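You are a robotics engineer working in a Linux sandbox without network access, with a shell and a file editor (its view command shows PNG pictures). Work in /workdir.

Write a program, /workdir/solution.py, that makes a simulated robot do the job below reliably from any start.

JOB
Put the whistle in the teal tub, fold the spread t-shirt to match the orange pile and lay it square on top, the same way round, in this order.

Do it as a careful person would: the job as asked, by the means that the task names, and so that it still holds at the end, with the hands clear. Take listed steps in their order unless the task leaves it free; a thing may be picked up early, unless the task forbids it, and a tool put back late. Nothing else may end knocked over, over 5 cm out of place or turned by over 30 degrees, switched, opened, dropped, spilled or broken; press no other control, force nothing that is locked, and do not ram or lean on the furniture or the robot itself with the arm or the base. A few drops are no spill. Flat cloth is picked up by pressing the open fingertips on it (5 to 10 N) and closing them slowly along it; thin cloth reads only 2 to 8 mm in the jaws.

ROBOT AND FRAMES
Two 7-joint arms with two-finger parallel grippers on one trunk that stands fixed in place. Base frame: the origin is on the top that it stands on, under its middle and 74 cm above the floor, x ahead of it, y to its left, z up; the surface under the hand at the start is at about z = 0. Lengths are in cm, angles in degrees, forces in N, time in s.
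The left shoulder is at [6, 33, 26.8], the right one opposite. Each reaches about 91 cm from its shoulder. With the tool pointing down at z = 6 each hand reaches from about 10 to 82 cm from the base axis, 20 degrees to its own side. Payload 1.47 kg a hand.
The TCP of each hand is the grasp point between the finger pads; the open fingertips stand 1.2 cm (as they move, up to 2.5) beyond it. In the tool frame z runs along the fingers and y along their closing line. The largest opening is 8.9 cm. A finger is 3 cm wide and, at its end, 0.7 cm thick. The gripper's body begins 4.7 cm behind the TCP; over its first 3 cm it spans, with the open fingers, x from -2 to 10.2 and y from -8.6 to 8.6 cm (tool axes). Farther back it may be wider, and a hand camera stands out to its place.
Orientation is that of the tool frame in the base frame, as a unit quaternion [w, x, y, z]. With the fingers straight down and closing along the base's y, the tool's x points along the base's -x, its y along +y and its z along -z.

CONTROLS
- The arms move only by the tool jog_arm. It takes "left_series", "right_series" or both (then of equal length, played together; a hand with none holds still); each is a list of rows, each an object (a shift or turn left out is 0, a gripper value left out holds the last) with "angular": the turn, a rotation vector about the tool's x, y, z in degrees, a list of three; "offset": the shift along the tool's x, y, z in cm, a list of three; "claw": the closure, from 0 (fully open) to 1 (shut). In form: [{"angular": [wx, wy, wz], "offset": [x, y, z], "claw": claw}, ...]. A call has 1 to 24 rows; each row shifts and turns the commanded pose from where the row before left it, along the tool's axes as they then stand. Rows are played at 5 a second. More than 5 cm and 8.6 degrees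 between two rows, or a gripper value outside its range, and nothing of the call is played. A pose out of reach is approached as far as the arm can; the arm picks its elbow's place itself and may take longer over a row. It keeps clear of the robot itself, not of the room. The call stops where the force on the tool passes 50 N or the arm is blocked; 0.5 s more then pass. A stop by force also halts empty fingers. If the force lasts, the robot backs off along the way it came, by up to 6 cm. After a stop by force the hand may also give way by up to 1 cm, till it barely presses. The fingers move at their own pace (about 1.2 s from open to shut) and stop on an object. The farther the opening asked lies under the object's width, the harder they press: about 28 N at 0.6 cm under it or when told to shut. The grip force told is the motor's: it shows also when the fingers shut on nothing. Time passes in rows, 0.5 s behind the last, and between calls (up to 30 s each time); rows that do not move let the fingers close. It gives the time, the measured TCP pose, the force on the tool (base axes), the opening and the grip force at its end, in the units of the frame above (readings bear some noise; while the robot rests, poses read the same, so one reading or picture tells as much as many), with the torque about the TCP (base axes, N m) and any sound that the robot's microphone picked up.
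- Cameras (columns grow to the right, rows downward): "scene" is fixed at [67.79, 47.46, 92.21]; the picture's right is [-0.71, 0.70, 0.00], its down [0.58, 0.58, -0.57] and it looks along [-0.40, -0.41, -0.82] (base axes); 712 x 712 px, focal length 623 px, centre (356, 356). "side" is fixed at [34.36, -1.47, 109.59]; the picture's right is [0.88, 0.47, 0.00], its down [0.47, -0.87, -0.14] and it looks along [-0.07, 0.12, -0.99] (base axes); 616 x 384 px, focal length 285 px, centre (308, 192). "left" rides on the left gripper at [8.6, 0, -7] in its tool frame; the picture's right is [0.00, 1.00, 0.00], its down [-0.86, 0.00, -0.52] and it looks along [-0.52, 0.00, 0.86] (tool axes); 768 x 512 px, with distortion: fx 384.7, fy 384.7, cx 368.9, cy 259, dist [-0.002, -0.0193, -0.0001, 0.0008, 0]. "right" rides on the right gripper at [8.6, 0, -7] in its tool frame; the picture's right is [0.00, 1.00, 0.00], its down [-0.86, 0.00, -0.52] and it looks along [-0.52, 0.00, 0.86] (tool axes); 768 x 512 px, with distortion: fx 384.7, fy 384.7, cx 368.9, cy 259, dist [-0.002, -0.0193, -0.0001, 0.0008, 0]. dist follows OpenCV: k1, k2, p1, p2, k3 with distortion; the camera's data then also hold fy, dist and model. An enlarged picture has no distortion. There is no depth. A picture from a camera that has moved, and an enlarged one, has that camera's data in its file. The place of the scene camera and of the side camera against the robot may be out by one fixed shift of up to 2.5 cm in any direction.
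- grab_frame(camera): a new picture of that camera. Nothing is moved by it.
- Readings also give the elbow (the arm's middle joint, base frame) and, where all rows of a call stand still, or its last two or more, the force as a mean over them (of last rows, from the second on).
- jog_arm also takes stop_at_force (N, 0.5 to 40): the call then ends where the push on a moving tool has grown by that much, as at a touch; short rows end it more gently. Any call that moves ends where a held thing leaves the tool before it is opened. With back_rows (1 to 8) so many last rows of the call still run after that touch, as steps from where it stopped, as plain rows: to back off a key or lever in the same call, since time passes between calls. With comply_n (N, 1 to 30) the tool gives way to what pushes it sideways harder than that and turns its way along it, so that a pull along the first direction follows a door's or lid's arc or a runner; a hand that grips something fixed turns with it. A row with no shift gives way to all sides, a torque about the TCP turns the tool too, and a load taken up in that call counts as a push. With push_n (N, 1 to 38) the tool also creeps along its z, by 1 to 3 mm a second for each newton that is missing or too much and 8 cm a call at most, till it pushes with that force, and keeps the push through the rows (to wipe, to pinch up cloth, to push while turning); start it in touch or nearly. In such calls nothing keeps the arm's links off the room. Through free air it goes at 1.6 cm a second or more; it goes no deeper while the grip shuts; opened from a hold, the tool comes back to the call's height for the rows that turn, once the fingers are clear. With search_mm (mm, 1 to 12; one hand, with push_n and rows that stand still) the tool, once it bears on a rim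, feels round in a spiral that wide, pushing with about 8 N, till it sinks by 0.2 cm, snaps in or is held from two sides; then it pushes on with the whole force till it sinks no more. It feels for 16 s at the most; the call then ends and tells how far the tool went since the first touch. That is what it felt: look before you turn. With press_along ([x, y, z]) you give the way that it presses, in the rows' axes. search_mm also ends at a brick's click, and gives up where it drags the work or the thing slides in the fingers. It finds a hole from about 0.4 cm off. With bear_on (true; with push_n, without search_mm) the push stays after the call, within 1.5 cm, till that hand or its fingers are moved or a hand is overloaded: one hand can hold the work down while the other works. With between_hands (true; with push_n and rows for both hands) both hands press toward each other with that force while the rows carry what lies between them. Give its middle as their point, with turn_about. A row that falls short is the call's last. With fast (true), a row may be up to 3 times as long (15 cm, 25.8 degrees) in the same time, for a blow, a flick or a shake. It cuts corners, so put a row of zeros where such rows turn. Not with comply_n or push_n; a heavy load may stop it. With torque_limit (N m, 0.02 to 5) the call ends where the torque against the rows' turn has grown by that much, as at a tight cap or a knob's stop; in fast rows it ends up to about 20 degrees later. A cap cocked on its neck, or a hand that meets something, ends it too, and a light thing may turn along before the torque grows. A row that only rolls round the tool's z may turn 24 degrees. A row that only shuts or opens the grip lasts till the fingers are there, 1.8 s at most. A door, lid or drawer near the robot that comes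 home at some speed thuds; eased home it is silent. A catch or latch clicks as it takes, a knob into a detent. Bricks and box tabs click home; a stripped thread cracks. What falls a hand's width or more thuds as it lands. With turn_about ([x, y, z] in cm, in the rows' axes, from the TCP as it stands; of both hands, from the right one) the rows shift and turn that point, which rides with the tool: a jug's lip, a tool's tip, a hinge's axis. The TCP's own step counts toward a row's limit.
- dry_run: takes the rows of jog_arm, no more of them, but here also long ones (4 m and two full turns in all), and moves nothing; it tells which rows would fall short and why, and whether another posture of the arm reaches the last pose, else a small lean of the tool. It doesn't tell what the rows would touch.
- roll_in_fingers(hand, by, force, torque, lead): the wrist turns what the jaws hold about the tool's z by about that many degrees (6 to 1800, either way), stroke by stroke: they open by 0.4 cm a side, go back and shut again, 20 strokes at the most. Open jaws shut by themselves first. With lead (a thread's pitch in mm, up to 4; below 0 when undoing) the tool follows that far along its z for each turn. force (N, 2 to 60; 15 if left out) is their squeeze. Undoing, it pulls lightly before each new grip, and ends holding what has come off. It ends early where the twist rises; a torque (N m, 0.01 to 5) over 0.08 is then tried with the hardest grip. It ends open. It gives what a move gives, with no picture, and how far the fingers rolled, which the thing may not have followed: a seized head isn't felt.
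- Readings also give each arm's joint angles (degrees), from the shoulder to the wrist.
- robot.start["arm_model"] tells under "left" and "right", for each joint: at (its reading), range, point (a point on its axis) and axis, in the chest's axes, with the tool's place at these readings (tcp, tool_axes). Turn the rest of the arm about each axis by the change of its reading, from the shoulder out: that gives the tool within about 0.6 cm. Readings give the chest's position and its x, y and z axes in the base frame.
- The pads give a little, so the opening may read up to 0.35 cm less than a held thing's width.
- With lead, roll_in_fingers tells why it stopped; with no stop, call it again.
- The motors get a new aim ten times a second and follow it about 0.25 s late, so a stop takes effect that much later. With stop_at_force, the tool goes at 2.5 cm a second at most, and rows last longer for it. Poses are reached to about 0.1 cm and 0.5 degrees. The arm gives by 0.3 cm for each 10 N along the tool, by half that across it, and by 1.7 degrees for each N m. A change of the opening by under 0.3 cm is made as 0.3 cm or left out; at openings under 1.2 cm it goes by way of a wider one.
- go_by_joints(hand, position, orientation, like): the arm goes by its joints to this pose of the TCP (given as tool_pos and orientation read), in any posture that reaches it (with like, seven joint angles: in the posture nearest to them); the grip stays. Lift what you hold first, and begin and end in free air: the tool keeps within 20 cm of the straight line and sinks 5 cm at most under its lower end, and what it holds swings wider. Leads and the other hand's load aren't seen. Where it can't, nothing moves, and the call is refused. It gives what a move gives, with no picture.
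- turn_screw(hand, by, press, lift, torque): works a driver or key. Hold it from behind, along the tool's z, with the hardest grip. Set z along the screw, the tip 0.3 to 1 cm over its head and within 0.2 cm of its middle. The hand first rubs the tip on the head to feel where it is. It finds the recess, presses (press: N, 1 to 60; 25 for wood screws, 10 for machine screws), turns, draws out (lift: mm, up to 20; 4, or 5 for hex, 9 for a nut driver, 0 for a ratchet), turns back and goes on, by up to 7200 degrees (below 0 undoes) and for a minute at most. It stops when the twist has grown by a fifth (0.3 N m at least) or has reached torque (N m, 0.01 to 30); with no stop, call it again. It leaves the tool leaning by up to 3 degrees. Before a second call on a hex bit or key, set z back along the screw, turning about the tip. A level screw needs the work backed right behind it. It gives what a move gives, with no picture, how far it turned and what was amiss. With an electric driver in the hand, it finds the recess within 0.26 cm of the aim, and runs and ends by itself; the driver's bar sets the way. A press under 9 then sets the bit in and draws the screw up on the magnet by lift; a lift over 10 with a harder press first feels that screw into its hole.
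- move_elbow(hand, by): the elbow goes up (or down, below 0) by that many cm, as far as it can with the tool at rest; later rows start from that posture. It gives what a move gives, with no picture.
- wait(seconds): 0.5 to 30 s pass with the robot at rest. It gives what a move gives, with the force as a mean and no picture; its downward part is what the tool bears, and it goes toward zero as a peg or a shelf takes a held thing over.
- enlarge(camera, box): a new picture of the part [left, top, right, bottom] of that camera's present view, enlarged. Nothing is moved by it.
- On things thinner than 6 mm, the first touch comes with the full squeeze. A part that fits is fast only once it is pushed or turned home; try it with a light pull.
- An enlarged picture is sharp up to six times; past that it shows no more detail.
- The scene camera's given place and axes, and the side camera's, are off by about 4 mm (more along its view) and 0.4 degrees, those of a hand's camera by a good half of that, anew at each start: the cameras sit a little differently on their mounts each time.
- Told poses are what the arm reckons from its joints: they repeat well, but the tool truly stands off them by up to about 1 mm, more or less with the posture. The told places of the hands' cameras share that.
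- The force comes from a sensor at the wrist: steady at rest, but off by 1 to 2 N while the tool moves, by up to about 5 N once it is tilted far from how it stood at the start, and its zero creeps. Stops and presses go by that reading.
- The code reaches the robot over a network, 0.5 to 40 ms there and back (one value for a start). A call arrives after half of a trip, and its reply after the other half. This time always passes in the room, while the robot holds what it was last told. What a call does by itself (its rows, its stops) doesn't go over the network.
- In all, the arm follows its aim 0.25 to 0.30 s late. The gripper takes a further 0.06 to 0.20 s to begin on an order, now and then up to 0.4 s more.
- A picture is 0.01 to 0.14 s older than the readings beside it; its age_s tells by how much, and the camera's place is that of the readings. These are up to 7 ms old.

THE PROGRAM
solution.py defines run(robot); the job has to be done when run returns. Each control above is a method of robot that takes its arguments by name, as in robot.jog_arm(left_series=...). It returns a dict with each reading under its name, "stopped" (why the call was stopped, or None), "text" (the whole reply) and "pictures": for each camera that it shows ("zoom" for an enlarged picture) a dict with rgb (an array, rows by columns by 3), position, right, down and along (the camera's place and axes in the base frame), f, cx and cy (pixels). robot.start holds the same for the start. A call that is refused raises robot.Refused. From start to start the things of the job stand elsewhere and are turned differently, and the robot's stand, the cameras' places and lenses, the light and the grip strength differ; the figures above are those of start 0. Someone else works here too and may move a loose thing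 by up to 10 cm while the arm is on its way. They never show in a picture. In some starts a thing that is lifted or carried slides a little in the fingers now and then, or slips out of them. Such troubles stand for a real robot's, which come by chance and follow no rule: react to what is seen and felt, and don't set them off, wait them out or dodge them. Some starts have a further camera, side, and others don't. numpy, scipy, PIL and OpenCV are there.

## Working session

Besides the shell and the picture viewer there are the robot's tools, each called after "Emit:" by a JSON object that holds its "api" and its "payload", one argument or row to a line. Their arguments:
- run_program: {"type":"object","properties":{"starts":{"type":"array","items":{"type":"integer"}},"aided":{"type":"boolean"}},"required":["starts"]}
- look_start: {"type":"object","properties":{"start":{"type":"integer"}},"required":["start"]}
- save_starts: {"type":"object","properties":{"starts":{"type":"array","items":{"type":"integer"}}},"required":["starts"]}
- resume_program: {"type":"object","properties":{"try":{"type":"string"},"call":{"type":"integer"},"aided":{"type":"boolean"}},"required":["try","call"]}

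Start 0 reads:
t: 0.0
left_tool_pos: [40.42, 22.58, 28.66]
left_orientation: [0.001, 0.0, 1.0, 0.0]
left_force: [0.0, 0.0, 0.0]
left_torque: [0.0, 0.0, 0.0]
left_gripper_width: 8.88
left_grip_force: 0.1
left_joint angles: [81.6, -40.3, -49.1, 128.1, -29.6, 82.1, -135.2]
left_elbow: [7.51, 49.71, 51.39]
right_tool_pos: [38.4, -7.27, 28.54]
right_orientation: [0.0, -0.002, 1.0, -0.002]
right_force: [0.0, 0.0, 0.0]
right_torque: [0.0, 0.0, 0.0]
right_gripper_width: 8.88
right_grip_force: 0.1
right_joint angles: [42.2, -12.4, -3.4, 120.6, -0.9, 71.9, -141.0]
right_elbow: [5.28, -33.99, 56.49]
chest position: [0.0, -0.02, 26.8]
chest axes: [[1.0, -0.0002, 0.0], [0.0002, 1.0, 0.0], [0.0, 0.0, 1.0]]
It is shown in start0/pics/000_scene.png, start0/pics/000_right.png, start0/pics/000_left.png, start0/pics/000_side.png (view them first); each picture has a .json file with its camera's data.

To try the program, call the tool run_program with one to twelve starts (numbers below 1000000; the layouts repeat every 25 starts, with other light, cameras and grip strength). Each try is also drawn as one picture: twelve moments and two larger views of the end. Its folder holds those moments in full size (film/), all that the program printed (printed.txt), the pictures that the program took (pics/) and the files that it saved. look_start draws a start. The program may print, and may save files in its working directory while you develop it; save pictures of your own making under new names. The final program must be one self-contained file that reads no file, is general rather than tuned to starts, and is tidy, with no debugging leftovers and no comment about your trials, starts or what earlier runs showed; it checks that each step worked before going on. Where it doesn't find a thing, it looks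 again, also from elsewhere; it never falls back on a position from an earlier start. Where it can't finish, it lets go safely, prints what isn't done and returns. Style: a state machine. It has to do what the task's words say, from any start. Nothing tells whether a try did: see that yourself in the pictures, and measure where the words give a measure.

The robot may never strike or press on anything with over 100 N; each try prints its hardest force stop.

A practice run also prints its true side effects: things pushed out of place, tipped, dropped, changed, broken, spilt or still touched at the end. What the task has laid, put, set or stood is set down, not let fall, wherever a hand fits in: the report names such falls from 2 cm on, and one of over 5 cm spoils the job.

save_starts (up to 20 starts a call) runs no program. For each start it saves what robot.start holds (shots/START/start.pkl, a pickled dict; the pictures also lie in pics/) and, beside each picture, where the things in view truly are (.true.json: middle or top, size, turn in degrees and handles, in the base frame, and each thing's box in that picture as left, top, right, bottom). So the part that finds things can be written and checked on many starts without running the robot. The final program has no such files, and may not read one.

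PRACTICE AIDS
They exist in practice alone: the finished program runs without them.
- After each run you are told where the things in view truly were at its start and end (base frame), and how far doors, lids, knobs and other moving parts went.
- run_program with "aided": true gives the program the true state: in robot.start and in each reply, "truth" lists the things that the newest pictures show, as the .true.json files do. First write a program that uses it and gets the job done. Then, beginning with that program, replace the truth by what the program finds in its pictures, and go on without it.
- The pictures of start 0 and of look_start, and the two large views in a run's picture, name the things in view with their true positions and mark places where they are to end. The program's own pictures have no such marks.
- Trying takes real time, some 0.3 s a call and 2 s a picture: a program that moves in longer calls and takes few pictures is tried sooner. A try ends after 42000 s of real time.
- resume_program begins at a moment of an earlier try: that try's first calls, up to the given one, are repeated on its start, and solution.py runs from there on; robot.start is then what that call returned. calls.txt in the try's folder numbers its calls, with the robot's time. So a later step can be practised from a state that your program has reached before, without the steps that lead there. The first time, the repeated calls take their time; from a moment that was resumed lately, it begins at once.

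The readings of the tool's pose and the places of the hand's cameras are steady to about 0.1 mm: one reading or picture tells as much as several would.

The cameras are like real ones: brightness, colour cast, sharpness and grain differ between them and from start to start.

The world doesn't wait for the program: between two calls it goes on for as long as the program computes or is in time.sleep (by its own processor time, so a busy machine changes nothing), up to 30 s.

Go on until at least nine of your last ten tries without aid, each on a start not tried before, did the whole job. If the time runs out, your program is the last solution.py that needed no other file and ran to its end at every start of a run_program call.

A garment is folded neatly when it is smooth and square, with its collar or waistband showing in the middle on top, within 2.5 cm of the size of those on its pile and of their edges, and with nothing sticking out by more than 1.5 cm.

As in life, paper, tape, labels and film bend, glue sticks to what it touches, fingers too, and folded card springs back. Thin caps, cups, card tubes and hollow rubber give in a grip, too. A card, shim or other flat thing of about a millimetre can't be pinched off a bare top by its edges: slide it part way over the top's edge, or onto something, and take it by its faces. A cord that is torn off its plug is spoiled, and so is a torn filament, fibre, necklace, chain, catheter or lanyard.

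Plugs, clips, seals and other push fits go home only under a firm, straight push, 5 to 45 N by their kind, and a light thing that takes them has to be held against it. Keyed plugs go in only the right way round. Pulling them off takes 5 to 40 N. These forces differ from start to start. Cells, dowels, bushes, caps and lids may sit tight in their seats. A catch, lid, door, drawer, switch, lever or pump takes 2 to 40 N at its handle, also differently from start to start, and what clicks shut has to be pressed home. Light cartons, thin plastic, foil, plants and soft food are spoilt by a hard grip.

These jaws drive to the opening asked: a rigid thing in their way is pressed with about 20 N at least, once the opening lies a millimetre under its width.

```bash
cd /workdir; ls -laR . | head -50; cat start0/pics/*.json; nproc; free -g; python3 -c "import cv2, scipy, numpy, sys; print(cv2.__version__, scipy.__version__, numpy.__version__, sys.version)"; pip list 2>/dev/null
```

```text
.:
total 16
drwxr-xr-x  4 agent agent 4096 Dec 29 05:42 .
drwxr-xr-x 22 root  root  4096 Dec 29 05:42 ..
drwxr-xr-x  2 agent agent 4096 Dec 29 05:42 pics
drwxr-xr-x  3 agent agent 4096 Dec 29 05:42 start0

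./pics:
total 8
drwxr-xr-x 2 agent agent 4096 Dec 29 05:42 .
drwxr-xr-x 4 agent agent 4096 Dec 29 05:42 ..

./start0:
total 12
drwxr-xr-x 3 agent agent 4096 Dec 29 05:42 .
drwxr-xr-x 4 agent agent 4096 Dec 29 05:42 ..
drwxr-xr-x 2 agent agent 4096 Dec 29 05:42 pics

./start0/pics:
total 2232
drwxr-xr-x 2 agent agent   4096 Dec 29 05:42 .
drwxr-xr-x 3 agent agent   4096 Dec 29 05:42 ..
-rw-r--r-- 1 agent agent    268 Jan  1  1970 000_left.json
-rw-r--r-- 1 agent agent 537803 Jan  1  1970 000_left.png
-rw-r--r-- 1 agent agent    272 Jan  1  1970 000_right.json
-rw-r--r-- 1 agent agent 525242 Jan  1  1970 000_right.png
-rw-r--r-- 1 agent agent    195 Jan  1  1970 000_scene.json
-rw-r--r-- 1 agent agent 779352 Jan  1  1970 000_scene.png
-rw-r--r-- 1 agent agent    194 Jan  1  1970 000_side.json
-rw-r--r-- 1 agent agent 406675 Jan  1  1970 000_side.png
{"position": [31.8, 22.57, 35.71], "right": [0.0006, 1.0, 0.0013], "down": [0.855, -0.0012, 0.5187], "along": [0.5187, 0.0008, -0.855], "f": 384.7, "cx": 368.9, "cy": 259.0, "fy": 384.7, "dist": [-0.002, -0.0193, -0.0001, 0.0008, 0], "model": "radial", "age_s": 0.045}{"position": [29.83, -7.27, 35.59], "right": [-0.0026, 1.0, -0.0018], "down": [0.8557, 0.0031, 0.5174], "along": [0.5174, -0.0002, -0.8557], "f": 384.7, "cx": 368.9, "cy": 259.0, "fy": 384.7, "dist": [-0.002, -0.0193, -0.0001, 0.0008, 0], "model": "radial", "age_s": 0.04}{"position": [67.79, 47.46, 92.21], "right": [-0.7124, 0.7018, 0.0], "down": [0.5751, 0.5838, -0.5732], "along": [-0.4023, -0.4083, -0.8194], "f": 623.1, "cx": 356.0, "cy": 356.0, "age_s": 0.059}{"position": [34.36, -1.47, 109.59], "right": [0.8817, 0.4718, 0.0], "down": [0.4672, -0.8731, -0.1395], "along": [-0.0658, 0.123, -0.9902], "f": 284.8, "cx": 308.0, "cy": 192.0, "age_s": 0.064}2
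               total        used        free      shared  buff/cache   available
Mem:               3           0           3           0           0           3
Swap:              0           0           0
4.12.0 1.16.1 2.3.5 3.13.15 (main, Aug  5 2026, 12:25:43) [GCC 15.3.0]
```

View /workdir/start0/pics/000_scene.png

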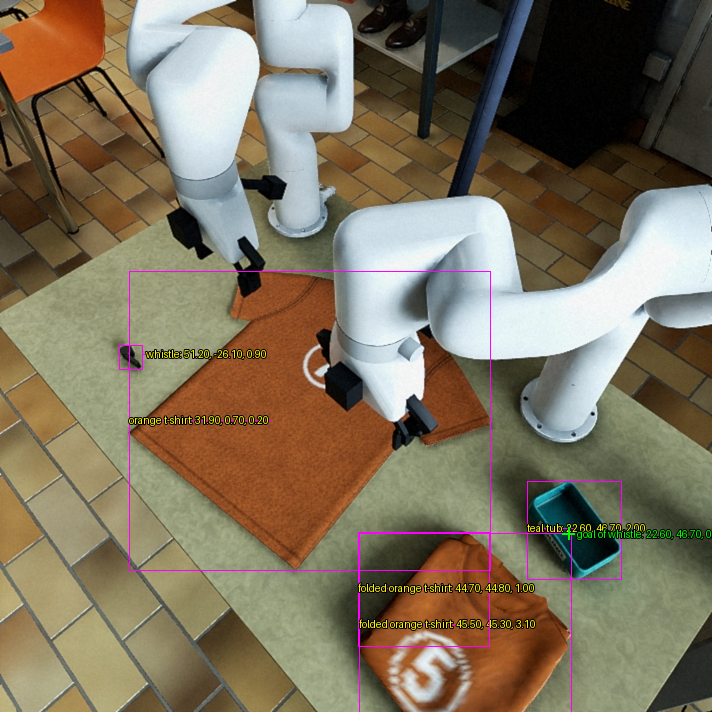

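View /workdir/start0/pics/000_right.png

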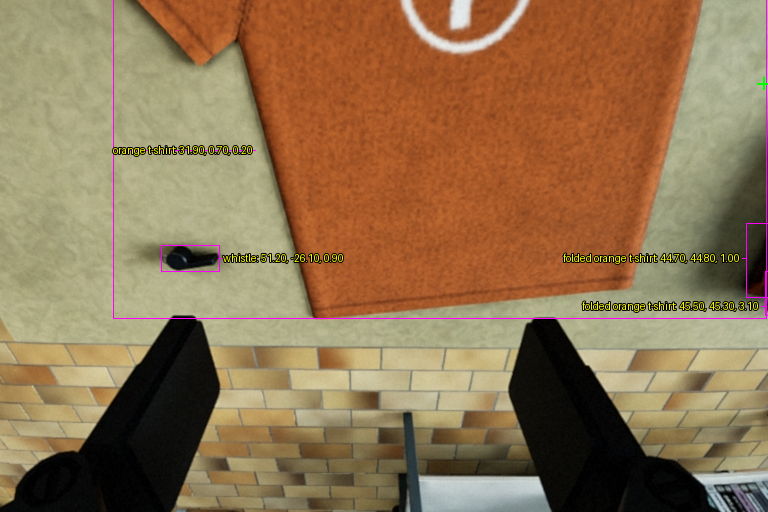

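View /workdir/start0/pics/000_left.png

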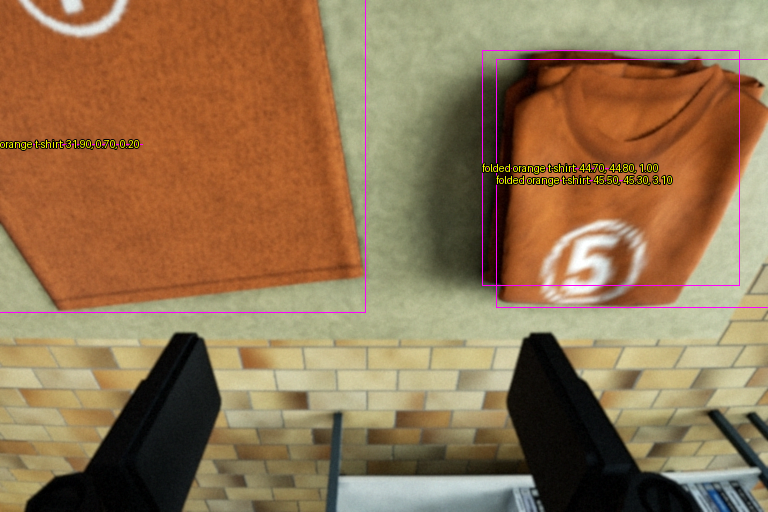

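View /workdir/start0/pics/000_side.png

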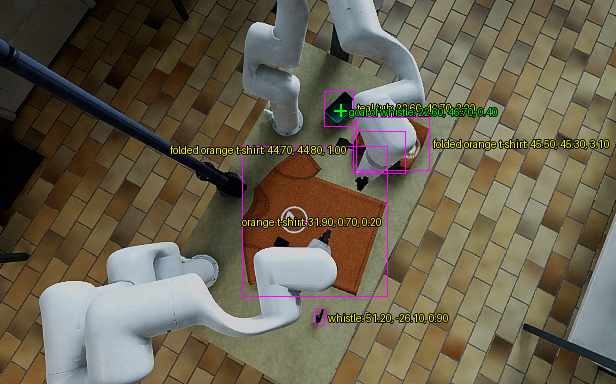

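Emit:
{"api": "save_starts", "payload": {
  "starts": [0,1,2,3,4,5,6,7,8,9,10,11,12,13,14,15,16,17,18,19]
}}

```text
shots/0: start.pkl, pics/000_scene.true.json, pics/000_right.true.json, pics/000_left.true.json, pics/000_side.true.json
shots/1: start.pkl, pics/000_scene.true.json, pics/000_right.true.json, pics/000_left.true.json, pics/000_side.true.json
shots/2: start.pkl, pics/000_scene.true.json, pics/000_right.true.json, pics/000_left.true.json, pics/000_side.true.json
shots/3: start.pkl, pics/000_scene.true.json, pics/000_right.true.json, pics/000_left.true.json, pics/000_side.true.json
shots/4: start.pkl, pics/000_scene.true.json, pics/000_right.true.json, pics/000_left.true.json, pics/000_side.true.json
shots/5: start.pkl, pics/000_scene.true.json, pics/000_right.true.json, pics/000_left.true.json, pics/000_side.true.json
shots/6: start.pkl, pics/000_scene.true.json, pics/000_right.true.json, pics/000_left.true.json, pics/000_side.true.json
shots/7: start.pkl, pics/000_scene.true.json, pics/000_right.true.json, pics/000_left.true.json, pics/000_side.true.json
shots/8: start.pkl, pics/000_scene.true.json, pics/000_right.true.json, pics/000_left.true.json, pics/000_side.true.json
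shots/9: start.pkl, pics/000_scene.true.json, pics/000_right.true.json, pics/000_left.true.json, pics/000_side.true.json
shots/10: start.pkl, pics/000_scene.true.json, pics/000_right.true.json, pics/000_left.true.json, pics/000_side.true.json
shots/11: start.pkl, pics/000_scene.true.json, pics/000_right.true.json, pics/000_left.true.json, pics/000_side.true.json
shots/12: start.pkl, pics/000_scene.true.json, pics/000_right.true.json, pics/000_left.true.json, pics/000_side.true.json
shots/13: start.pkl, pics/000_scene.true.json, pics/000_right.true.json, pics/000_left.true.json, pics/000_side.true.json
shots/14: start.pkl, pics/000_scene.true.json, pics/000_right.true.json, pics/000_left.true.json, pics/000_side.true.json
shots/15: start.pkl, pics/000_scene.true.json, pics/000_right.true.json, pics/000_left.true.json, pics/000_side.true.json
shots/16: start.pkl, pics/000_scene.true.json, pics/000_right.true.json, pics/000_left.true.json, pics/000_side.true.json
shots/17: start.pkl, pics/000_scene.true.json, pics/000_right.true.json, pics/000_left.true.json, pics/000_side.true.json
shots/18: start.pkl, pics/000_scene.true.json, pics/000_right.true.json, pics/000_left.true.json, pics/000_side.true.json
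shots/19: start.pkl, pics/000_scene.true.json, pics/000_right.true.json, pics/000_left.true.json, pics/000_side.true.json
```

```bash
cd /workdir; ls -R shots/0; cat shots/0/pics/000_scene.true.json; echo; python3 -c "
import pickle
s=pickle.load(open('shots/0/start.pkl','rb'))
for k,v in s.items():
    if k=='pictures':
        for c,p in v.items(): print(c,{a:(b if a!='rgb' else b.shape) for a,b in p.items()})
    else: print(k,v)
"
python3 - <<'E'
import json,glob
for i in range(20):
    seen={}
    for f in sorted(glob.glob(f'/workdir/shots/{i}/pics/*.true.json')):
        d=json.load(open(f))
        if i==0 and 'left' in f: print(type(d))
E
```

```text
shots/0:
pics
start.pkl

shots/0/pics:
000_left.json
000_left.png
000_left.true.json
000_right.json
000_right.png
000_right.true.json
000_scene.json
000_scene.png
000_scene.true.json
000_side.json
000_side.png
000_side.true.json
{"time_s": 0.0, "things": [{"name": "whistle", "centre": [51.2, -26.1, 0.9], "size": [4.9, 2.2, 1.8], "yaw": -80.0, "tilt": 0, "foot_top_z": [0.0, 1.8], "box": [119, 345, 142, 369]}, {"name": "teal tub", "top": [22.6, 46.7, 0.4], "size": [11.0, 6.6], "yaw": 73.0}, {"name": "orange t-shirt", "centre": [31.9, 0.7, 0.2], "corners": [[60.1, -13.8, 0.2], [55.1, 22.3, 0.3], [15.6, 26.1, 0.3], [23.1, -28.2, 0.3]], "top_z": 0.8, "own_corners": [[60.1, -13.8, 0.2], [55.1, 22.3, 0.3], [15.6, 26.1, 0.3], [23.1, -28.2, 0.3]], "lies_open": 1.0, "neck": [9.7, -2.4, 0.2], "box": [129, 271, 490, 570]}, {"name": "folded orange t-shirt", "centre": [45.5, 45.3, 3.1], "size": [21.5, 24.4, 2.1], "yaw": 91.0, "tilt": 0, "foot_top_z": [2.1, 4.1], "box": [359, 533, 571, 712]}, {"name": "folded orange t-shirt", "centre": [44.7, 44.8, 1.0], "size": [21.5, 24.4, 2.1], "yaw": 89.0, "tilt": 0, "foot_top_z": [-0.2, 2.2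], "box": [358, 532, 489, 646]}, {"name": "teal tub", "centre": [22.6, 46.7, 2.0], "size": [12.0, 7.5, 4.0], "yaw": 73.0, "tilt": 0, "foot_top_z": [0.0, 4.0], "box": [527, 481, 621, 579]}]}
stopped None
text t: 0.0
left_tool_pos: [40.42, 22.58, 28.66]
left_orientation: [0.001, 0.0, 1.0, 0.0]
left_force: [0.0, 0.0, 0.0]
left_torque: [0.0, 0.0, 0.0]
left_gripper_width: 8.88
left_grip_force: 0.1
left_joint angles: [81.6, -40.3, -49.1, 128.1, -29.6, 82.1, -135.2]
left_elbow: [7.51, 49.71, 51.39]
right_tool_pos: [38.4, -7.27, 28.54]
right_orientation: [0.0, -0.002, 1.0, -0.002]
right_force: [0.0, 0.0, 0.0]
right_torque: [0.0, 0.0, 0.0]
right_gripper_width: 8.88
right_grip_force: 0.1
right_joint angles: [42.2, -12.4, -3.4, 120.6, -0.9, 71.9, -141.0]
right_elbow: [5.28, -33.99, 56.49]
chest position: [0.0, -0.02, 26.8]
chest axes: [[1.0, -0.0002, 0.0], [0.0002, 1.0, 0.0], [0.0, 0.0, 1.0]]
t 0.0
left_tool_pos [40.42, 22.58, 28.66]
left_orientation [0.001, 0.0, 1.0, 0.0]
left_force [0.0, 0.0, 0.0]
left_torque [0.0, 0.0, 0.0]
left_gripper_width 8.88
left_grip_force 0.1
left_joint angles [81.6, -40.3, -49.1, 128.1, -29.6, 82.1, -135.2]
left_elbow [7.51, 49.71, 51.39]
right_tool_pos [38.4, -7.27, 28.54]
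right_orientation [0.0, -0.002, 1.0, -0.002]
right_force [0.0, 0.0, 0.0]
right_torque [0.0, 0.0, 0.0]
right_gripper_width 8.88
right_grip_force 0.1
right_joint angles [42.2, -12.4, -3.4, 120.6, -0.9, 71.9, -141.0]
right_elbow [5.28, -33.99, 56.49]
chest position [0.0, -0.02, 26.8]
chest axes [[1.0, -0.0002, 0.0], [0.0002, 1.0, 0.0], [0.0, 0.0, 1.0]]
scene {'position': array([67.79, 47.46, 92.21]), 'right': array([-0.7124,  0.7018,  0.    ]), 'down': array([ 0.5751,  0.5838, -0.5732]), 'along': array([-0.4023, -0.4083, -0.8194]), 'f': 623.1, 'cx': 356.0, 'cy': 356.0, 'age_s': 0.059, 'rgb': (712, 712, 3)}
right {'position': array([29.83, -7.27, 35.59]), 'right': array([-0.0026,  1.    , -0.0018]), 'down': array([0.8557, 0.0031, 0.5174]), 'along': array([ 5.174e-01, -2.000e-04, -8.557e-01]), 'f': 384.7, 'cx': 368.9, 'cy': 259.0, 'fy': 384.7, 'dist': array([-0.002 , -0.0193, -0.0001,  0.0008,  0.    ]), 'model': 'radial', 'age_s': 0.04, 'rgb': (512, 768, 3)}
left {'position': array([31.8 , 22.57, 35.71]), 'right': array([6.0e-04, 1.0e+00, 1.3e-03]), 'down': array([ 0.855 , -0.0012,  0.5187]), 'along': array([ 5.187e-01,  8.000e-04, -8.550e-01]), 'f': 384.7, 'cx': 368.9, 'cy': 259.0, 'fy': 384.7, 'dist': array([-0.002 , -0.0193, -0.0001,  0.0008,  0.    ]), 'model': 'radial', 'age_s': 0.045, 'rgb': (512, 768, 3)}
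side {'position': array([ 34.36,  -1.47, 109.59]), 'right': array([0.8817, 0.4718, 0.    ]), 'down': array([ 0.4672, -0.8731, -0.1395]), 'along': array([-0.0658,  0.123 , -0.9902]), 'f': 284.8, 'cx': 308.0, 'cy': 192.0, 'age_s': 0.064, 'rgb': (384, 616, 3)}
arm_model {'left': {'at': [81.58, -40.31, -49.06, 128.13, -29.64, 82.05, -135.24], 'range': [[-175.0, 175.0], [-116.0, 118.0], [-175.0, 175.0], [-3.0, 181.0], [-175.0, 175.0], [-95.0, 178.0], [-175.0, 175.0]], 'point': [[6.0, 33.0, 0.0], [6.0, 33.0, 0.0], [3.22, 51.75, 22.34], [7.53, 49.74, 24.57], [34.99, 27.93, 26.55], [34.99, 27.93, 26.55], [40.4, 22.59, 16.85]], 'axis': [[0.0, 0.0, -1.0], [0.9892, 0.1464, 0.0], [0.0947, -0.64, -0.7625], [0.5639, 0.6657, -0.4887], [-0.7038, 0.697, 0.1373], [0.7038, 0.7104, 0.0013], [-0.0016, -0.0002, 1.0]], 'slides': [False, False, False, False, False, False, False], 'tcp': [40.43, 22.59, 1.87], 'tool_axes': [[-1.0, -0.0004, -0.0016], [-0.0004, 1.0, 0.0002], [0.0016, 0.0002, -1.0]]}, 'right': {'at': [42.24, -12.41, -3.36, 120.55, -0.9, 71.94, -140.98], 'range': [[-175.0, 175.0], [-116.0, 118.0], [-175.0, 175.0], [-3.0, 181.0], [-175.0, 175.0], [-95.0, 178.0], [-175.0, 175.0]], 'point': [[6.0, -33.0, 0.0], [6.0, -33.0, 0.0], [1.34, -37.23, 28.62], [5.34, -34.02, 29.75], [32.49, -12.01, 26.43], [32.49, -12.01, 26.43], [38.38, -7.23, 16.72]], 'axis': [[0.0, 0.0, 1.0], [-0.6722, 0.7404, 0.0], [-0.1591, -0.1444, 0.9766], [-0.6287, 0.7776, 0.0126], [0.7364, 0.6004, -0.3117], [-0.6325, 0.7745, -0.0024], [0.0002, -0.003, -1.0]], 'slides': [False, False, False, False, False, False, False], 'tcp': [38.39, -7.27, 1.74], 'tool_axes': [[-1.0, -0.0038, -0.0002], [-0.0038, 1.0, -0.003], [0.0002, -0.003, -1.0]]}}
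<class 'dict'>
```

Emit:
{"api": "save_starts", "payload": {
  "starts": [20,21,22,23,24]
}}

```text
shots/20: start.pkl, pics/000_scene.true.json, pics/000_right.true.json, pics/000_left.true.json, pics/000_side.true.json
shots/21: start.pkl, pics/000_scene.true.json, pics/000_right.true.json, pics/000_left.true.json, pics/000_side.true.json
shots/22: start.pkl, pics/000_scene.true.json, pics/000_right.true.json, pics/000_left.true.json, pics/000_side.true.json
shots/23: start.pkl, pics/000_scene.true.json, pics/000_right.true.json, pics/000_left.true.json, pics/000_side.true.json
shots/24: start.pkl, pics/000_scene.true.json, pics/000_right.true.json, pics/000_left.true.json, pics/000_side.true.json
```

```bash
cd /workdir; python3 - <<'E'
import json,glob,pickle
import numpy as np
for i in range(25):
    seen={}
    s=pickle.load(open(f'shots/{i}/start.pkl','rb'))
    print('==',i, list(s['pictures']), s['left_tool_pos'], s['right_tool_pos'], 'scene',s['pictures']['scene']['position'], s['arm_model']['left']['point'][0], s['arm_model']['right']['point'][0], s['chest position'])
    for f in sorted(glob.glob(f'/workdir/shots/{i}/pics/*.true.json')):
        d=json.load(open(f))
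        for t in d['things']:
            t=dict(t); t.pop('box',None); t.pop('own_corners',None); t.pop('tilt',None)
            if 'top' in t: continue
            seen[json.dumps(t)]=1
    for k in seen: print('  ',k.replace('"',''))
E
```

```text
== 0 ['scene', 'right', 'left', 'side'] [40.42, 22.58, 28.66] [38.4, -7.27, 28.54] scene [67.79 47.46 92.21] [6.0, 33.0, 0.0] [6.0, -33.0, 0.0] [0.0, -0.02, 26.8]
   {name: whistle, centre: [51.2, -26.1, 0.9], size: [4.9, 2.2, 1.8], yaw: -80.0, foot_top_z: [0.0, 1.8]}
   {name: orange t-shirt, centre: [31.9, 0.7, 0.2], corners: [[60.1, -13.8, 0.2], [55.1, 22.3, 0.3], [15.6, 26.1, 0.3], [23.1, -28.2, 0.3]], top_z: 0.8, lies_open: 1.0, neck: [9.7, -2.4, 0.2]}
   {name: folded orange t-shirt, centre: [45.5, 45.3, 3.1], size: [21.5, 24.4, 2.1], yaw: 91.0, foot_top_z: [2.1, 4.1]}
   {name: folded orange t-shirt, centre: [44.7, 44.8, 1.0], size: [21.5, 24.4, 2.1], yaw: 89.0, foot_top_z: [-0.2, 2.2]}
   {name: teal tub, centre: [22.6, 46.7, 2.0], size: [12.0, 7.5, 4.0], yaw: 73.0, foot_top_z: [0.0, 4.0]}
== 1 ['scene', 'right', 'left', 'side'] [45.49, 8.54, 23.44] [46.19, -27.84, 26.19] scene [100.94   5.78  61.29] [6.0, 33.0, 0.0] [6.0, -33.0, 0.0] [0.02, 0.0, 26.8]
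   {name: whistle, centre: [28.8, -39.4, 0.9], size: [4.9, 2.2, 1.8], yaw: -95.0, foot_top_z: [0.0, 1.8]}
   {name: orange t-shirt, centre: [36.6, -8.7, 0.2], corners: [[63.7, -25.2, 0.2], [61.3, 11.2, 0.3], [22.1, 17.9, 0.3], [25.8, -36.9, 0.3]], top_z: 0.8, lies_open: 1.0, neck: [14.2, -10.1, 0.2]}
   {name: folded orange t-shirt, centre: [45.5, 35.3, 3.1], size: [21.5, 24.4, 2.1], yaw: 91.0, foot_top_z: [2.1, 4.1]}
   {name: folded orange t-shirt, centre: [44.7, 34.8, 1.0], size: [21.5, 24.4, 2.1], yaw: 89.0, foot_top_z: [-0.2, 2.2]}
   {name: teal tub, centre: [23.4, 35.2, 2.0], size: [12.0, 7.5, 4.0], yaw: 95.0, foot_top_z: [0.0, 4.0]}
== 2 ['scene', 'right', 'left', 'side'] [46.61, 22.02, 24.57] [37.52, -11.15, 29.57] scene [106.92  39.24  97.41] [6.0, 33.0, 0.0] [6.0, -33.0, 0.0] [-0.01, -0.0, 26.8]
   {name: whistle, centre: [22.9, -32.4, 0.9], size: [4.9, 2.2, 1.8], yaw: -12.0, foot_top_z: [0.0, 1.8]}
   {name: orange t-shirt, centre: [34.1, 0.9, 0.2], corners: [[61.3, -15.4, 0.2], [58.7, 20.9, 0.3], [19.5, 27.4, 0.3], [23.3, -27.3, 0.3]], top_z: 0.7, lies_open: 1.0, neck: [11.7, -0.6, 0.2]}
   {name: folded orange t-shirt, centre: [45.5, 45.3, 3.1], size: [21.5, 24.4, 2.1], yaw: 91.0, foot_top_z: [2.1, 4.1]}
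   {name: folded orange t-shirt, centre: [44.7, 44.8, 1.0], size: [21.5, 24.4, 2.1], yaw: 89.0, foot_top_z: [-0.2, 2.2]}
   {name: teal tub, centre: [21.4, 35.6, 2.0], size: [12.0, 7.5, 4.0], yaw: 76.0, foot_top_z: [0.0, 4.0]}
== 3 ['scene', 'right', 'left', 'side'] [35.95, 15.45, 31.58] [40.69, -21.97, 27.4] scene [63.12 73.5  68.66] [6.0, 33.0, 0.0] [6.0, -33.0, 0.0] [0.01, 0.02, 26.8]
   {name: whistle, centre: [49.8, -34.1, 0.9], size: [4.9, 2.2, 1.8], yaw: -58.0, foot_top_z: [0.0, 1.8]}
   {name: orange t-shirt, centre: [32.8, -5.5, 0.2], corners: [[61.6, -18.8, 0.2], [55.1, 17.1, 0.3], [15.5, 19.3, 0.3], [25.2, -34.7, 0.3]], top_z: 0.8, lies_open: 1.0, neck: [10.8, -9.4, 0.2]}
   {name: folded orange t-shirt, centre: [45.5, 40.3, 3.1], size: [21.5, 24.4, 2.1], yaw: 91.0, foot_top_z: [2.1, 4.1]}
   {name: folded orange t-shirt, centre: [44.7, 39.8, 1.0], size: [21.5, 24.4, 2.1], yaw: 89.0, foot_top_z: [-0.2, 2.2]}
   {name: teal tub, centre: [18.5, 38.7, 2.0], size: [12.0, 7.5, 4.0], yaw: 108.0, foot_top_z: [0.0, 4.0]}
== 4 ['scene', 'right', 'left', 'side'] [39.02, 24.88, 33.52] [43.12, -16.78, 24.92] scene [ -1.73 -41.51  82.43] [6.0, 33.0, 0.0] [6.0, -33.0, 0.0] [-0.01, 0.0, 26.8]
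   {name: whistle, centre: [41.5, -20.2, 0.9], size: [4.9, 2.2, 1.8], yaw: 170.0, foot_top_z: [0.0, 1.8]}
   {name: orange t-shirt, centre: [34.1, 0.9, 0.2], corners: [[61.3, -15.5, 0.2], [58.7, 20.9, 0.3], [19.5, 27.4, 0.3], [23.3, -27.3, 0.3]], top_z: 0.7, lies_open: 1.0, neck: [11.7, -0.6, 0.2]}
   {name: folded orange t-shirt, centre: [45.5, 45.3, 3.1], size: [21.5, 24.4, 2.1], yaw: 91.0, foot_top_z: [2.1, 4.1]}
   {name: folded orange t-shirt, centre: [44.7, 44.8, 1.0], size: [21.5, 24.4, 2.1], yaw: 89.0, foot_top_z: [-0.2, 2.2]}
   {name: teal tub, centre: [19.6, 35.3, 2.0], size: [12.0, 7.5, 4.0], yaw: 93.0, foot_top_z: [0.0, 4.0]}
== 5 ['scene', 'right', 'left', 'side'] [55.08, 33.58, 24.77] [44.23, -13.79, 23.89] scene [-12.16  86.3  115.01] [6.0, 33.0, 0.0] [6.0, -33.0, 0.0] [0.01, -0.01, 26.8]
   {name: whistle, centre: [47.3, -29.2, 0.9], size: [4.9, 2.2, 1.8], yaw: -80.0, foot_top_z: [0.0, 1.8]}
   {name: orange t-shirt, centre: [30.9, 1.9, 0.2], corners: [[58.3, -14.1, 0.2], [55.3, 22.2, 0.3], [16.0, 28.2, 0.3], [20.5, -26.5, 0.3]], top_z: 0.8, lies_open: 1.0, neck: [8.6, 0.1, 0.2]}
   {name: folded orange t-shirt, centre: [45.5, 45.3, 3.1], size: [21.5, 24.4, 2.1], yaw: 91.0, foot_top_z: [2.1, 4.1]}
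   {name: folded orange t-shirt, centre: [44.7, 44.8, 1.0], size: [21.5, 24.4, 2.1], yaw: 89.0, foot_top_z: [-0.2, 2.2]}
== 6 ['scene', 'right', 'left', 'side'] [41.77, 19.96, 29.51] [43.78, -14.96, 28.54] scene [79.03 23.77 93.24] [6.0, 33.0, 0.0] [6.0, -33.0, 0.0] [0.01, -0.0, 26.8]
   {name: whistle, centre: [40.4, -38.8, 0.9], size: [4.9, 2.2, 1.8], yaw: -112.0, foot_top_z: [0.0, 1.8]}
   {name: orange t-shirt, centre: [30.1, -4.0, 0.2], corners: [[57.3, -20.4, 0.2], [54.7, 16.0, 0.3], [15.5, 22.5, 0.3], [19.4, -32.2, 0.3]], top_z: 0.8, lies_open: 1.0, neck: [7.8, -5.5, 0.2]}
   {name: folded orange t-shirt, centre: [45.5, 45.3, 3.1], size: [21.5, 24.4, 2.1], yaw: 91.0, foot_top_z: [2.1, 4.1]}
   {name: folded orange t-shirt, centre: [44.7, 44.8, 1.0], size: [21.5, 24.4, 2.1], yaw: 89.0, foot_top_z: [-0.2, 2.2]}
== 7 ['scene', 'right', 'left', 'side'] [44.0, 30.25, 26.61] [46.24, -2.14, 32.28] scene [ 87.36  73.24 103.89] [6.0, 33.0, 0.0] [6.0, -33.0, 0.0] [-0.01, -0.02, 26.8]
   {name: whistle, centre: [39.6, -29.3, 0.9], size: [4.9, 2.2, 1.8], yaw: -129.0, foot_top_z: [0.0, 1.8]}
   {name: orange t-shirt, centre: [32.6, 6.3, 0.2], corners: [[60.1, -9.5, 0.2], [56.8, 26.8, 0.3], [17.5, 32.5, 0.3], [22.5, -22.2, 0.3]], top_z: 0.8, lies_open: 1.0, neck: [10.3, 4.3, 0.2]}
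   {name: folded orange t-shirt, centre: [45.5, 55.3, 3.1], size: [21.5, 24.4, 2.1], yaw: 91.0, foot_top_z: [2.1, 4.1]}
   {name: folded orange t-shirt, centre: [44.7, 54.8, 1.0], size: [21.5, 24.4, 2.1], yaw: 89.0, foot_top_z: [-0.2, 2.2]}
   {name: teal tub, centre: [19.0, 48.1, 2.0], size: [12.0, 7.5, 4.0], yaw: 108.0, foot_top_z: [0.0, 4.0]}
== 8 ['scene', 'right', 'left', 'side'] [45.85, 6.4, 23.46] [38.07, -26.27, 29.12] scene [25.76 74.33 62.19] [6.0, 33.0, 0.0] [6.0, -33.0, 0.0] [-0.01, 0.01, 26.8]
   {name: whistle, centre: [33.0, -37.2, 0.9], size: [4.9, 2.2, 1.8], yaw: -102.0, foot_top_z: [0.0, 1.8]}
   {name: orange t-shirt, centre: [31.4, -7.2, 0.2], corners: [[58.9, -23.0, 0.2], [55.6, 13.4, 0.3], [16.2, 19.0, 0.3], [21.3, -35.7, 0.3]], top_z: 0.8, lies_open: 1.0, neck: [9.1, -9.3, 0.2]}
   {name: folded orange t-shirt, centre: [45.5, 35.3, 3.1], size: [21.5, 24.4, 2.1], yaw: 91.0, foot_top_z: [2.1, 4.1]}
   {name: folded orange t-shirt, centre: [44.7, 34.8, 1.0], size: [21.5, 24.4, 2.1], yaw: 89.0, foot_top_z: [-0.2, 2.2]}
   {name: teal tub, centre: [21.3, 30.9, 2.0], size: [12.0, 7.5, 4.0], yaw: 80.0, foot_top_z: [0.0, 4.0]}
== 9 ['scene', 'right', 'left', 'side'] [36.24, 14.77, 33.22] [41.88, -19.71, 30.52] scene [68.64 58.08 61.  ] [6.0, 33.0, 0.0] [6.0, -33.0, 0.0] [0.0, -0.01, 26.82]
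   {name: whistle, centre: [31.8, -31.1, 0.9], size: [4.9, 2.2, 1.8], yaw: 133.0, foot_top_z: [0.0, 1.8]}
   {name: orange t-shirt, centre: [30.0, 2.1, 0.2], corners: [[56.4, -15.5, 0.2], [55.5, 21.0, 0.3], [16.7, 29.1, 0.9], [18.0, -25.7, 0.3]], top_z: 1.2, lies_open: 1.0, neck: [7.6, 1.5, 0.2]}
   {name: teal tub, centre: [22.6, 34.9, 2.0], size: [12.0, 7.5, 4.0], yaw: 90.0, foot_top_z: [0.0, 4.0]}
   {name: folded orange t-shirt, centre: [45.5, 45.3, 3.1], size: [21.5, 24.4, 2.1], yaw: 91.0, foot_top_z: [2.1, 4.1]}
   {name: folded orange t-shirt, centre: [44.7, 44.8, 1.0], size: [21.5, 24.4, 2.1], yaw: 89.0, foot_top_z: [-0.2, 2.2]}
== 10 ['scene', 'right', 'left', 'side'] [46.07, 27.05, 24.33] [36.82, -13.38, 30.87] scene [72.5  43.3  81.46] [6.0, 33.0, 0.0] [6.0, -33.0, 0.0] [-0.01, 0.0, 26.8]
   {name: whistle, centre: [41.6, -30.4, 0.9], size: [4.9, 2.2, 1.8], yaw: 39.0, foot_top_z: [0.0, 1.8]}
   {name: orange t-shirt, centre: [33.1, -4.4, 0.2], corners: [[59.2, -22.5, 0.2], [59.0, 14.0, 0.3], [20.3, 23.0, 0.3], [20.6, -31.9, 0.3]], top_z: 0.8, lies_open: 1.0, neck: [10.7, -4.5, 0.2]}
   {name: folded orange t-shirt, centre: [45.5, 45.3, 3.1], size: [21.5, 24.4, 2.1], yaw: 91.0, foot_top_z: [2.1, 4.1]}
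   {name: folded orange t-shirt, centre: [44.7, 44.8, 1.0], size: [21.5, 24.4, 2.1], yaw: 89.0, foot_top_z: [-0.2, 2.2]}
   {name: teal tub, centre: [25.0, 38.5, 2.0], size: [12.0, 7.5, 4.0], yaw: 89.0, foot_top_z: [0.0, 4.0]}
== 11 ['scene', 'right', 'left', 'side'] [46.76, 23.88, 25.19] [37.87, -10.09, 29.72] scene [84.8  33.47 70.07] [6.0, 33.0, 0.0] [6.0, -33.0, 0.0] [0.0, 0.0, 26.82]
   {name: whistle, centre: [39.0, -24.7, 0.9], size: [4.9, 2.2, 1.8], yaw: -64.0, foot_top_z: [0.0, 1.8]}
   {name: orange t-shirt, centre: [31.1, 0.3, 0.2], corners: [[58.6, -15.6, 0.2], [55.3, 20.8, 0.3], [16.0, 26.5, 0.3], [20.9, -28.1, 0.3]], top_z: 0.8, lies_open: 1.0, neck: [8.8, -1.7, 0.2]}
   {name: folded orange t-shirt, centre: [45.5, 45.3, 3.1], size: [21.5, 24.4, 2.1], yaw: 91.0, foot_top_z: [2.1, 4.1]}
   {name: folded orange t-shirt, centre: [44.7, 44.8, 1.0], size: [21.5, 24.4, 2.1], yaw: 89.0, foot_top_z: [-0.2, 2.2]}
   {name: teal tub, centre: [20.2, 38.9, 2.0], size: [12.0, 7.5, 4.0], yaw: 103.0, foot_top_z: [0.0, 4.0]}
== 12 ['scene', 'right', 'left', 'side'] [40.14, 23.03, 31.43] [43.17, -16.72, 23.82] scene [ 71.62 -25.12  82.32] [6.0, 33.0, 0.0] [6.0, -33.0, 0.0] [-0.01, -0.02, 26.82]
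   {name: whistle, centre: [19.2, -30.1, 0.9], size: [4.9, 2.2, 1.8], yaw: -56.0, foot_top_z: [0.0, 1.8]}
   {name: orange t-shirt, centre: [36.8, 1.6, 0.2], corners: [[63.7, -15.3, 0.2], [61.8, 21.2, 0.3], [22.8, 28.4, 0.3], [25.5, -26.4, 0.3]], top_z: 0.8, lies_open: 1.0, neck: [14.4, 0.5, 0.2]}
   {name: folded orange t-shirt, centre: [45.5, 45.3, 3.1], size: [21.5, 24.4, 2.1], yaw: 91.0, foot_top_z: [2.1, 4.1]}
   {name: folded orange t-shirt, centre: [44.7, 44.8, 1.0], size: [21.5, 24.4, 2.1], yaw: 89.0, foot_top_z: [-0.2, 2.2]}
   {name: teal tub, centre: [19.5, 38.6, 2.0], size: [12.0, 7.5, 4.0], yaw: 107.0, foot_top_z: [0.0, 4.0]}
== 13 ['scene', 'right', 'left', 'side'] [37.38, 12.03, 30.91] [29.75, -65.23, 26.89] scene [ 81.3  -63.95  72.8 ] [6.0, 33.0, 0.0] [6.0, -33.0, 0.0] [0.0, 0.0, 26.8]
   {name: whistle, centre: [36.5, -38.6, 0.9], size: [4.9, 2.2, 1.8], yaw: -19.0, foot_top_z: [0.0, 1.8]}
   {name: orange t-shirt, centre: [35.4, -7.3, 0.2], corners: [[61.9, -24.8, 0.2], [60.8, 11.7, 0.3], [21.9, 19.7, 0.3], [23.5, -35.1, 0.3]], top_z: 0.8, lies_open: 1.0, neck: [13.0, -8.0, 0.2]}
   {name: folded orange t-shirt, centre: [45.5, 35.3, 3.1], size: [21.5, 24.4, 2.1], yaw: 91.0, foot_top_z: [2.1, 4.1]}
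   {name: folded orange t-shirt, centre: [44.7, 34.8, 1.0], size: [21.5, 24.4, 2.1], yaw: 89.0, foot_top_z: [-0.2, 2.2]}
   {name: teal tub, centre: [22.0, 32.2, 2.0], size: [12.0, 7.5, 4.0], yaw: 85.0, foot_top_z: [0.0, 4.0]}
== 14 ['scene', 'right', 'left', 'side'] [44.96, 23.97, 24.83] [36.83, -13.36, 33.11] scene [-21.56  50.2   87.5 ] [6.0, 33.0, 0.0] [6.0, -33.0, 0.0] [0.0, 0.02, 26.81]
   {name: whistle, centre: [30.9, -31.8, 0.9], size: [4.9, 2.2, 1.8], yaw: -123.0, foot_top_z: [0.0, 1.8]}
   {name: orange t-shirt, centre: [32.8, -0.4, 0.2], corners: [[59.8, -17.0, 0.2], [57.6, 19.4, 0.3], [18.5, 26.3, 0.3], [21.8, -28.5, 0.3]], top_z: 0.8, lies_open: 1.0, neck: [10.4, -1.7, 0.2]}
   {name: folded orange t-shirt, centre: [45.5, 45.3, 3.1], size: [21.5, 24.4, 2.1], yaw: 91.0, foot_top_z: [2.1, 4.1]}
   {name: folded orange t-shirt, centre: [44.7, 44.8, 1.0], size: [21.5, 24.4, 2.1], yaw: 89.0, foot_top_z: [-0.2, 2.2]}
   {name: teal tub, centre: [15.4, 46.4, 2.0], size: [12.0, 7.5, 4.0], yaw: 102.0, foot_top_z: [0.0, 4.0]}
== 15 ['scene', 'right', 'left', 'side'] [37.29, 12.29, 33.51] [42.69, -17.85, 27.67] scene [60.82 66.59 79.87] [6.0, 33.0, 0.0] [6.0, -33.0, 0.0] [0.0, -0.0, 26.79]
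   {name: whistle, centre: [55.1, -31.3, 0.9], size: [4.9, 2.2, 1.8], yaw: 95.0, foot_top_z: [0.0, 1.8]}
   {name: orange t-shirt, centre: [36.1, -8.6, 0.2], corners: [[63.9, -23.9, 0.2], [59.9, 12.4, 0.3], [20.5, 17.3, 0.3], [26.5, -37.3, 0.3]], top_z: 0.8, lies_open: 1.0, neck: [13.8, -11.1, 0.2]}
   {name: folded orange t-shirt, centre: [45.5, 35.3, 3.1], size: [21.5, 24.4, 2.1], yaw: 91.0, foot_top_z: [2.1, 4.1]}
   {name: folded orange t-shirt, centre: [44.7, 34.8, 1.0], size: [21.5, 24.4, 2.1], yaw: 89.0, foot_top_z: [-0.2, 2.2]}
   {name: teal tub, centre: [20.2, 37.4, 2.0], size: [12.0, 7.5, 4.0], yaw: 117.0, foot_top_z: [0.0, 4.0]}
== 16 ['scene', 'right', 'left', 'side'] [46.2, -2.58, 24.59] [41.62, -48.76, 26.82] scene [106.56 -29.22  70.05] [6.0, 33.0, 0.0] [6.0, -33.0, 0.0] [-0.0, -0.01, 26.78]
   {name: whistle, centre: [37.8, 27.3, 0.9], size: [4.9, 2.2, 1.8], yaw: -135.0, foot_top_z: [0.0, 1.8]}
   {name: orange t-shirt, centre: [31.4, -6.7, 0.2], corners: [[5.2, 11.1, 0.2], [5.7, -25.3, 0.3], [44.5, -33.9, 0.3], [43.7, 21.0, 0.3]], top_z: 0.8, lies_open: 1.0, neck: [53.8, -6.3, 0.2]}
   {name: teal tub, centre: [39.6, -58.1, 2.0], size: [12.0, 7.5, 4.0], yaw: -77.0, foot_top_z: [0.0, 4.0]}
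   {name: folded orange t-shirt, centre: [14.5, -55.3, 3.1], size: [21.5, 24.4, 2.1], yaw: -89.0, foot_top_z: [2.1, 4.1]}
   {name: folded orange t-shirt, centre: [15.3, -54.8, 1.0], size: [21.5, 24.4, 2.1], yaw: -91.0, foot_top_z: [-0.2, 2.2]}
== 17 ['scene', 'right', 'left', 'side'] [43.41, 47.18, 23.65] [54.46, -2.29, 28.18] scene [95.41 15.93 70.58] [6.0, 33.0, 0.0] [6.0, -33.0, 0.0] [0.0, -0.0, 26.81]
   {name: whistle, centre: [43.6, -24.4, 0.9], size: [4.9, 2.2, 1.8], yaw: 88.0, foot_top_z: [0.0, 1.8]}
   {name: orange t-shirt, centre: [31.9, 7.1, 0.2], corners: [[60.6, 20.7, 0.3], [24.0, 36.2, 0.3], [14.8, -17.9, 0.3], [54.4, -15.3, 0.2]], top_z: 0.7, lies_open: 1.0, neck: [9.8, 10.8, 0.2]}
   {name: folded orange t-shirt, centre: [45.5, 55.3, 3.1], size: [21.5, 24.4, 2.1], yaw: 91.0, foot_top_z: [2.1, 4.1]}
   {name: folded orange t-shirt, centre: [44.7, 54.8, 1.0], size: [21.5, 24.4, 2.1], yaw: 89.0, foot_top_z: [-0.2, 2.2]}
   {name: teal tub, centre: [13.8, 46.8, 2.0], size: [12.0, 7.5, 4.0], yaw: 117.0, foot_top_z: [0.0, 4.0]}
== 18 ['scene', 'right', 'left', 'side'] [44.13, 48.2, 32.77] [39.06, -3.32, 29.14] scene [ 74.65 -23.99  77.64] [6.0, 33.0, 0.0] [6.0, -33.0, 0.0] [-0.0, 0.01, 26.8]
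   {name: whistle, centre: [32.4, -18.5, 0.9], size: [4.9, 2.2, 1.8], yaw: -122.0, foot_top_z: [0.0, 1.8]}
   {name: orange t-shirt, centre: [35.1, 9.0, 0.2], corners: [[62.8, -6.5, 0.2], [59.1, 29.8, 0.3], [19.7, 35.0, 0.3], [25.3, -19.6, 0.3]], top_z: 0.8, lies_open: 1.0, neck: [12.8, 6.7, 0.2]}
   {name: folded orange t-shirt, centre: [45.5, 55.3, 3.1], size: [21.5, 24.4, 2.1], yaw: 91.0, foot_top_z: [2.1, 4.1]}
   {name: folded orange t-shirt, centre: [44.7, 54.8, 1.0], size: [21.5, 24.4, 2.1], yaw: 89.0, foot_top_z: [-0.2, 2.2]}
   {name: teal tub, centre: [15.7, 46.0, 2.0], size: [12.0, 7.5, 4.0], yaw: 105.0, foot_top_z: [0.0, 4.0]}
== 19 ['scene', 'right', 'left', 'side'] [41.78, 20.01, 24.53] [37.87, -9.94, 32.77] scene [101.72  86.51 151.74] [6.0, 33.0, 0.0] [6.0, -33.0, 0.0] [-0.01, -0.0, 26.81]
   {name: whistle, centre: [48.3, -39.6, 0.9], size: [4.9, 2.2, 1.8], yaw: 171.0, foot_top_z: [0.0, 1.8]}
   {name: orange t-shirt, centre: [33.4, -0.8, 0.2], corners: [[58.9, -19.7, 0.2], [59.8, 16.8, 0.3], [21.4, 27.0, 0.3], [20.0, -27.9, 0.3]], top_z: 0.8, lies_open: 1.0, neck: [11.0, -0.2, 0.2]}
   {name: folded orange t-shirt, centre: [45.5, 45.3, 3.1], size: [21.5, 24.4, 2.1], yaw: 91.0, foot_top_z: [2.1, 4.1]}
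   {name: folded orange t-shirt, centre: [44.7, 44.8, 1.0], size: [21.5, 24.4, 2.1], yaw: 89.0, foot_top_z: [-0.2, 2.2]}
   {name: teal tub, centre: [21.4, 48.5, 2.0], size: [12.0, 7.5, 4.0], yaw: 70.0, foot_top_z: [0.0, 4.0]}
== 20 ['scene', 'right', 'left', 'side'] [38.94, 25.07, 34.19] [44.86, -11.15, 28.34] scene [73.5  44.46 78.76] [6.0, 33.0, 0.0] [6.0, -33.0, 0.0] [0.0, 0.01, 26.8]
   {name: whistle, centre: [37.7, -31.5, 0.9], size: [4.9, 2.2, 1.8], yaw: -43.0, foot_top_z: [0.0, 1.8]}
   {name: orange t-shirt, centre: [36.4, 2.0, 0.2], corners: [[63.3, -14.7, 0.2], [61.3, 21.7, 0.3], [22.2, 28.7, 0.3], [25.3, -26.1, 0.3]], top_z: 0.8, lies_open: 1.0, neck: [14.0, 0.8, 0.2]}
   {name: folded orange t-shirt, centre: [45.5, 45.3, 3.1], size: [21.5, 24.4, 2.1], yaw: 91.0, foot_top_z: [2.1, 4.1]}
   {name: folded orange t-shirt, centre: [44.7, 44.8, 1.0], size: [21.5, 24.4, 2.1], yaw: 89.0, foot_top_z: [-0.2, 2.2]}
   {name: teal tub, centre: [21.6, 39.2, 2.0], size: [12.0, 7.5, 4.0], yaw: 112.0, foot_top_z: [0.0, 4.0]}
== 21 ['scene', 'right', 'left', 'side'] [40.85, 45.19, 33.85] [46.17, -3.07, 34.01] scene [99.83 17.27 65.74] [6.0, 33.0, 0.0] [6.0, -33.0, 0.0] [0.0, -0.01, 26.79]
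   {name: whistle, centre: [47.5, -23.7, 0.9], size: [4.9, 2.2, 1.8], yaw: -59.0, foot_top_z: [0.0, 1.8]}
   {name: orange t-shirt, centre: [34.6, 6.7, 0.2], corners: [[62.1, -9.1, 0.2], [58.8, 27.2, 0.3], [19.5, 32.9, 0.3], [24.5, -21.8, 0.3]], top_z: 0.8, lies_open: 1.0, neck: [12.3, 4.7, 0.2]}
   {name: folded orange t-shirt, centre: [45.5, 55.3, 3.1], size: [21.5, 24.4, 2.1], yaw: 91.0, foot_top_z: [2.1, 4.1]}
   {name: folded orange t-shirt, centre: [44.7, 54.8, 1.0], size: [21.5, 24.4, 2.1], yaw: 89.0, foot_top_z: [-0.2, 2.2]}
   {name: teal tub, centre: [13.5, 49.6, 2.0], size: [12.0, 7.5, 4.0], yaw: 120.0, foot_top_z: [0.0, 4.0]}
== 22 ['scene', 'right', 'left', 'side'] [36.24, 28.74, 34.23] [46.27, -0.68, 31.43] scene [70.47 46.71 91.06] [6.0, 33.0, 0.0] [6.0, -33.0, 0.0] [-0.0, -0.0, 26.8]
   {name: whistle, centre: [21.5, -28.8, 0.9], size: [4.9, 2.2, 1.8], yaw: -116.0, foot_top_z: [0.0, 1.8]}
   {name: orange t-shirt, centre: [33.4, 5.8, 0.2], corners: [[60.3, -11.1, 0.2], [58.4, 25.3, 0.3], [19.3, 32.5, 0.3], [22.1, -22.3, 0.3]], top_z: 0.8, lies_open: 1.0, neck: [11.0, 4.6, 0.2]}
   {name: folded orange t-shirt, centre: [45.5, 55.3, 3.1], size: [21.5, 24.4, 2.1], yaw: 91.0, foot_top_z: [2.1, 4.1]}
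   {name: teal tub, centre: [21.0, 49.7, 2.0], size: [12.0, 7.5, 4.0], yaw: 104.0, foot_top_z: [0.0, 4.0]}
   {name: folded orange t-shirt, centre: [44.7, 54.8, 1.0], size: [21.5, 24.4, 2.1], yaw: 89.0, foot_top_z: [-0.2, 2.2]}
== 23 ['scene', 'right', 'left', 'side'] [36.75, 37.39, 32.43] [46.24, 2.29, 31.75] scene [90.99 45.66 76.8 ] [6.0, 33.0, 0.0] [6.0, -33.0, 0.0] [0.0, 0.01, 26.81]
   {name: whistle, centre: [26.8, -28.4, 0.9], size: [4.9, 2.2, 1.8], yaw: -151.0, foot_top_z: [0.0, 1.8]}
   {name: orange t-shirt, centre: [36.1, 11.1, 0.2], corners: [[64.2, -3.8, 0.2], [59.6, 32.4, 0.3], [20.1, 36.7, 0.3], [27.0, -17.7, 0.3]], top_z: 0.8, lies_open: 1.0, neck: [13.9, 8.3, 0.2]}
   {name: folded orange t-shirt, centre: [45.5, 55.3, 3.1], size: [21.5, 24.4, 2.1], yaw: 91.0, foot_top_z: [2.1, 4.1]}
   {name: folded orange t-shirt, centre: [44.7, 54.8, 1.0], size: [21.5, 24.4, 2.1], yaw: 89.0, foot_top_z: [-0.2, 2.2]}
   {name: teal tub, centre: [18.2, 58.1, 2.0], size: [12.0, 7.5, 4.0], yaw: 99.0, foot_top_z: [0.0, 4.0]}
== 24 ['scene', 'right', 'left', 'side'] [41.61, 48.7, 24.25] [38.76, 5.82, 31.45] scene [83.98 65.1  62.9 ] [6.0, 33.0, 0.0] [6.0, -33.0, 0.0] [-0.0, 0.01, 26.81]
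   {name: whistle, centre: [11.9, -18.5, 0.9], size: [4.9, 2.2, 1.8], yaw: -73.0, foot_top_z: [0.0, 1.8]}
   {name: orange t-shirt, centre: [33.6, 9.0, 0.2], corners: [[60.3, 26.1, 0.3], [22.1, 37.0, 0.3], [19.7, -17.8, 0.3], [58.7, -10.3, 0.2]], top_z: 0.8, lies_open: 1.0, neck: [11.2, 10.0, 0.2]}
   {name: folded orange t-shirt, centre: [45.5, 55.3, 3.1], size: [21.5, 24.4, 2.1], yaw: 91.0, foot_top_z: [2.1, 4.1]}
   {name: folded orange t-shirt, centre: [44.7, 54.8, 1.0], size: [21.5, 24.4, 2.1], yaw: 89.0, foot_top_z: [-0.2, 2.2]}
   {name: teal tub, centre: [13.7, 54.1, 2.0], size: [12.0, 7.5, 4.0], yaw: 60.0, foot_top_z: [0.0, 4.0]}
```

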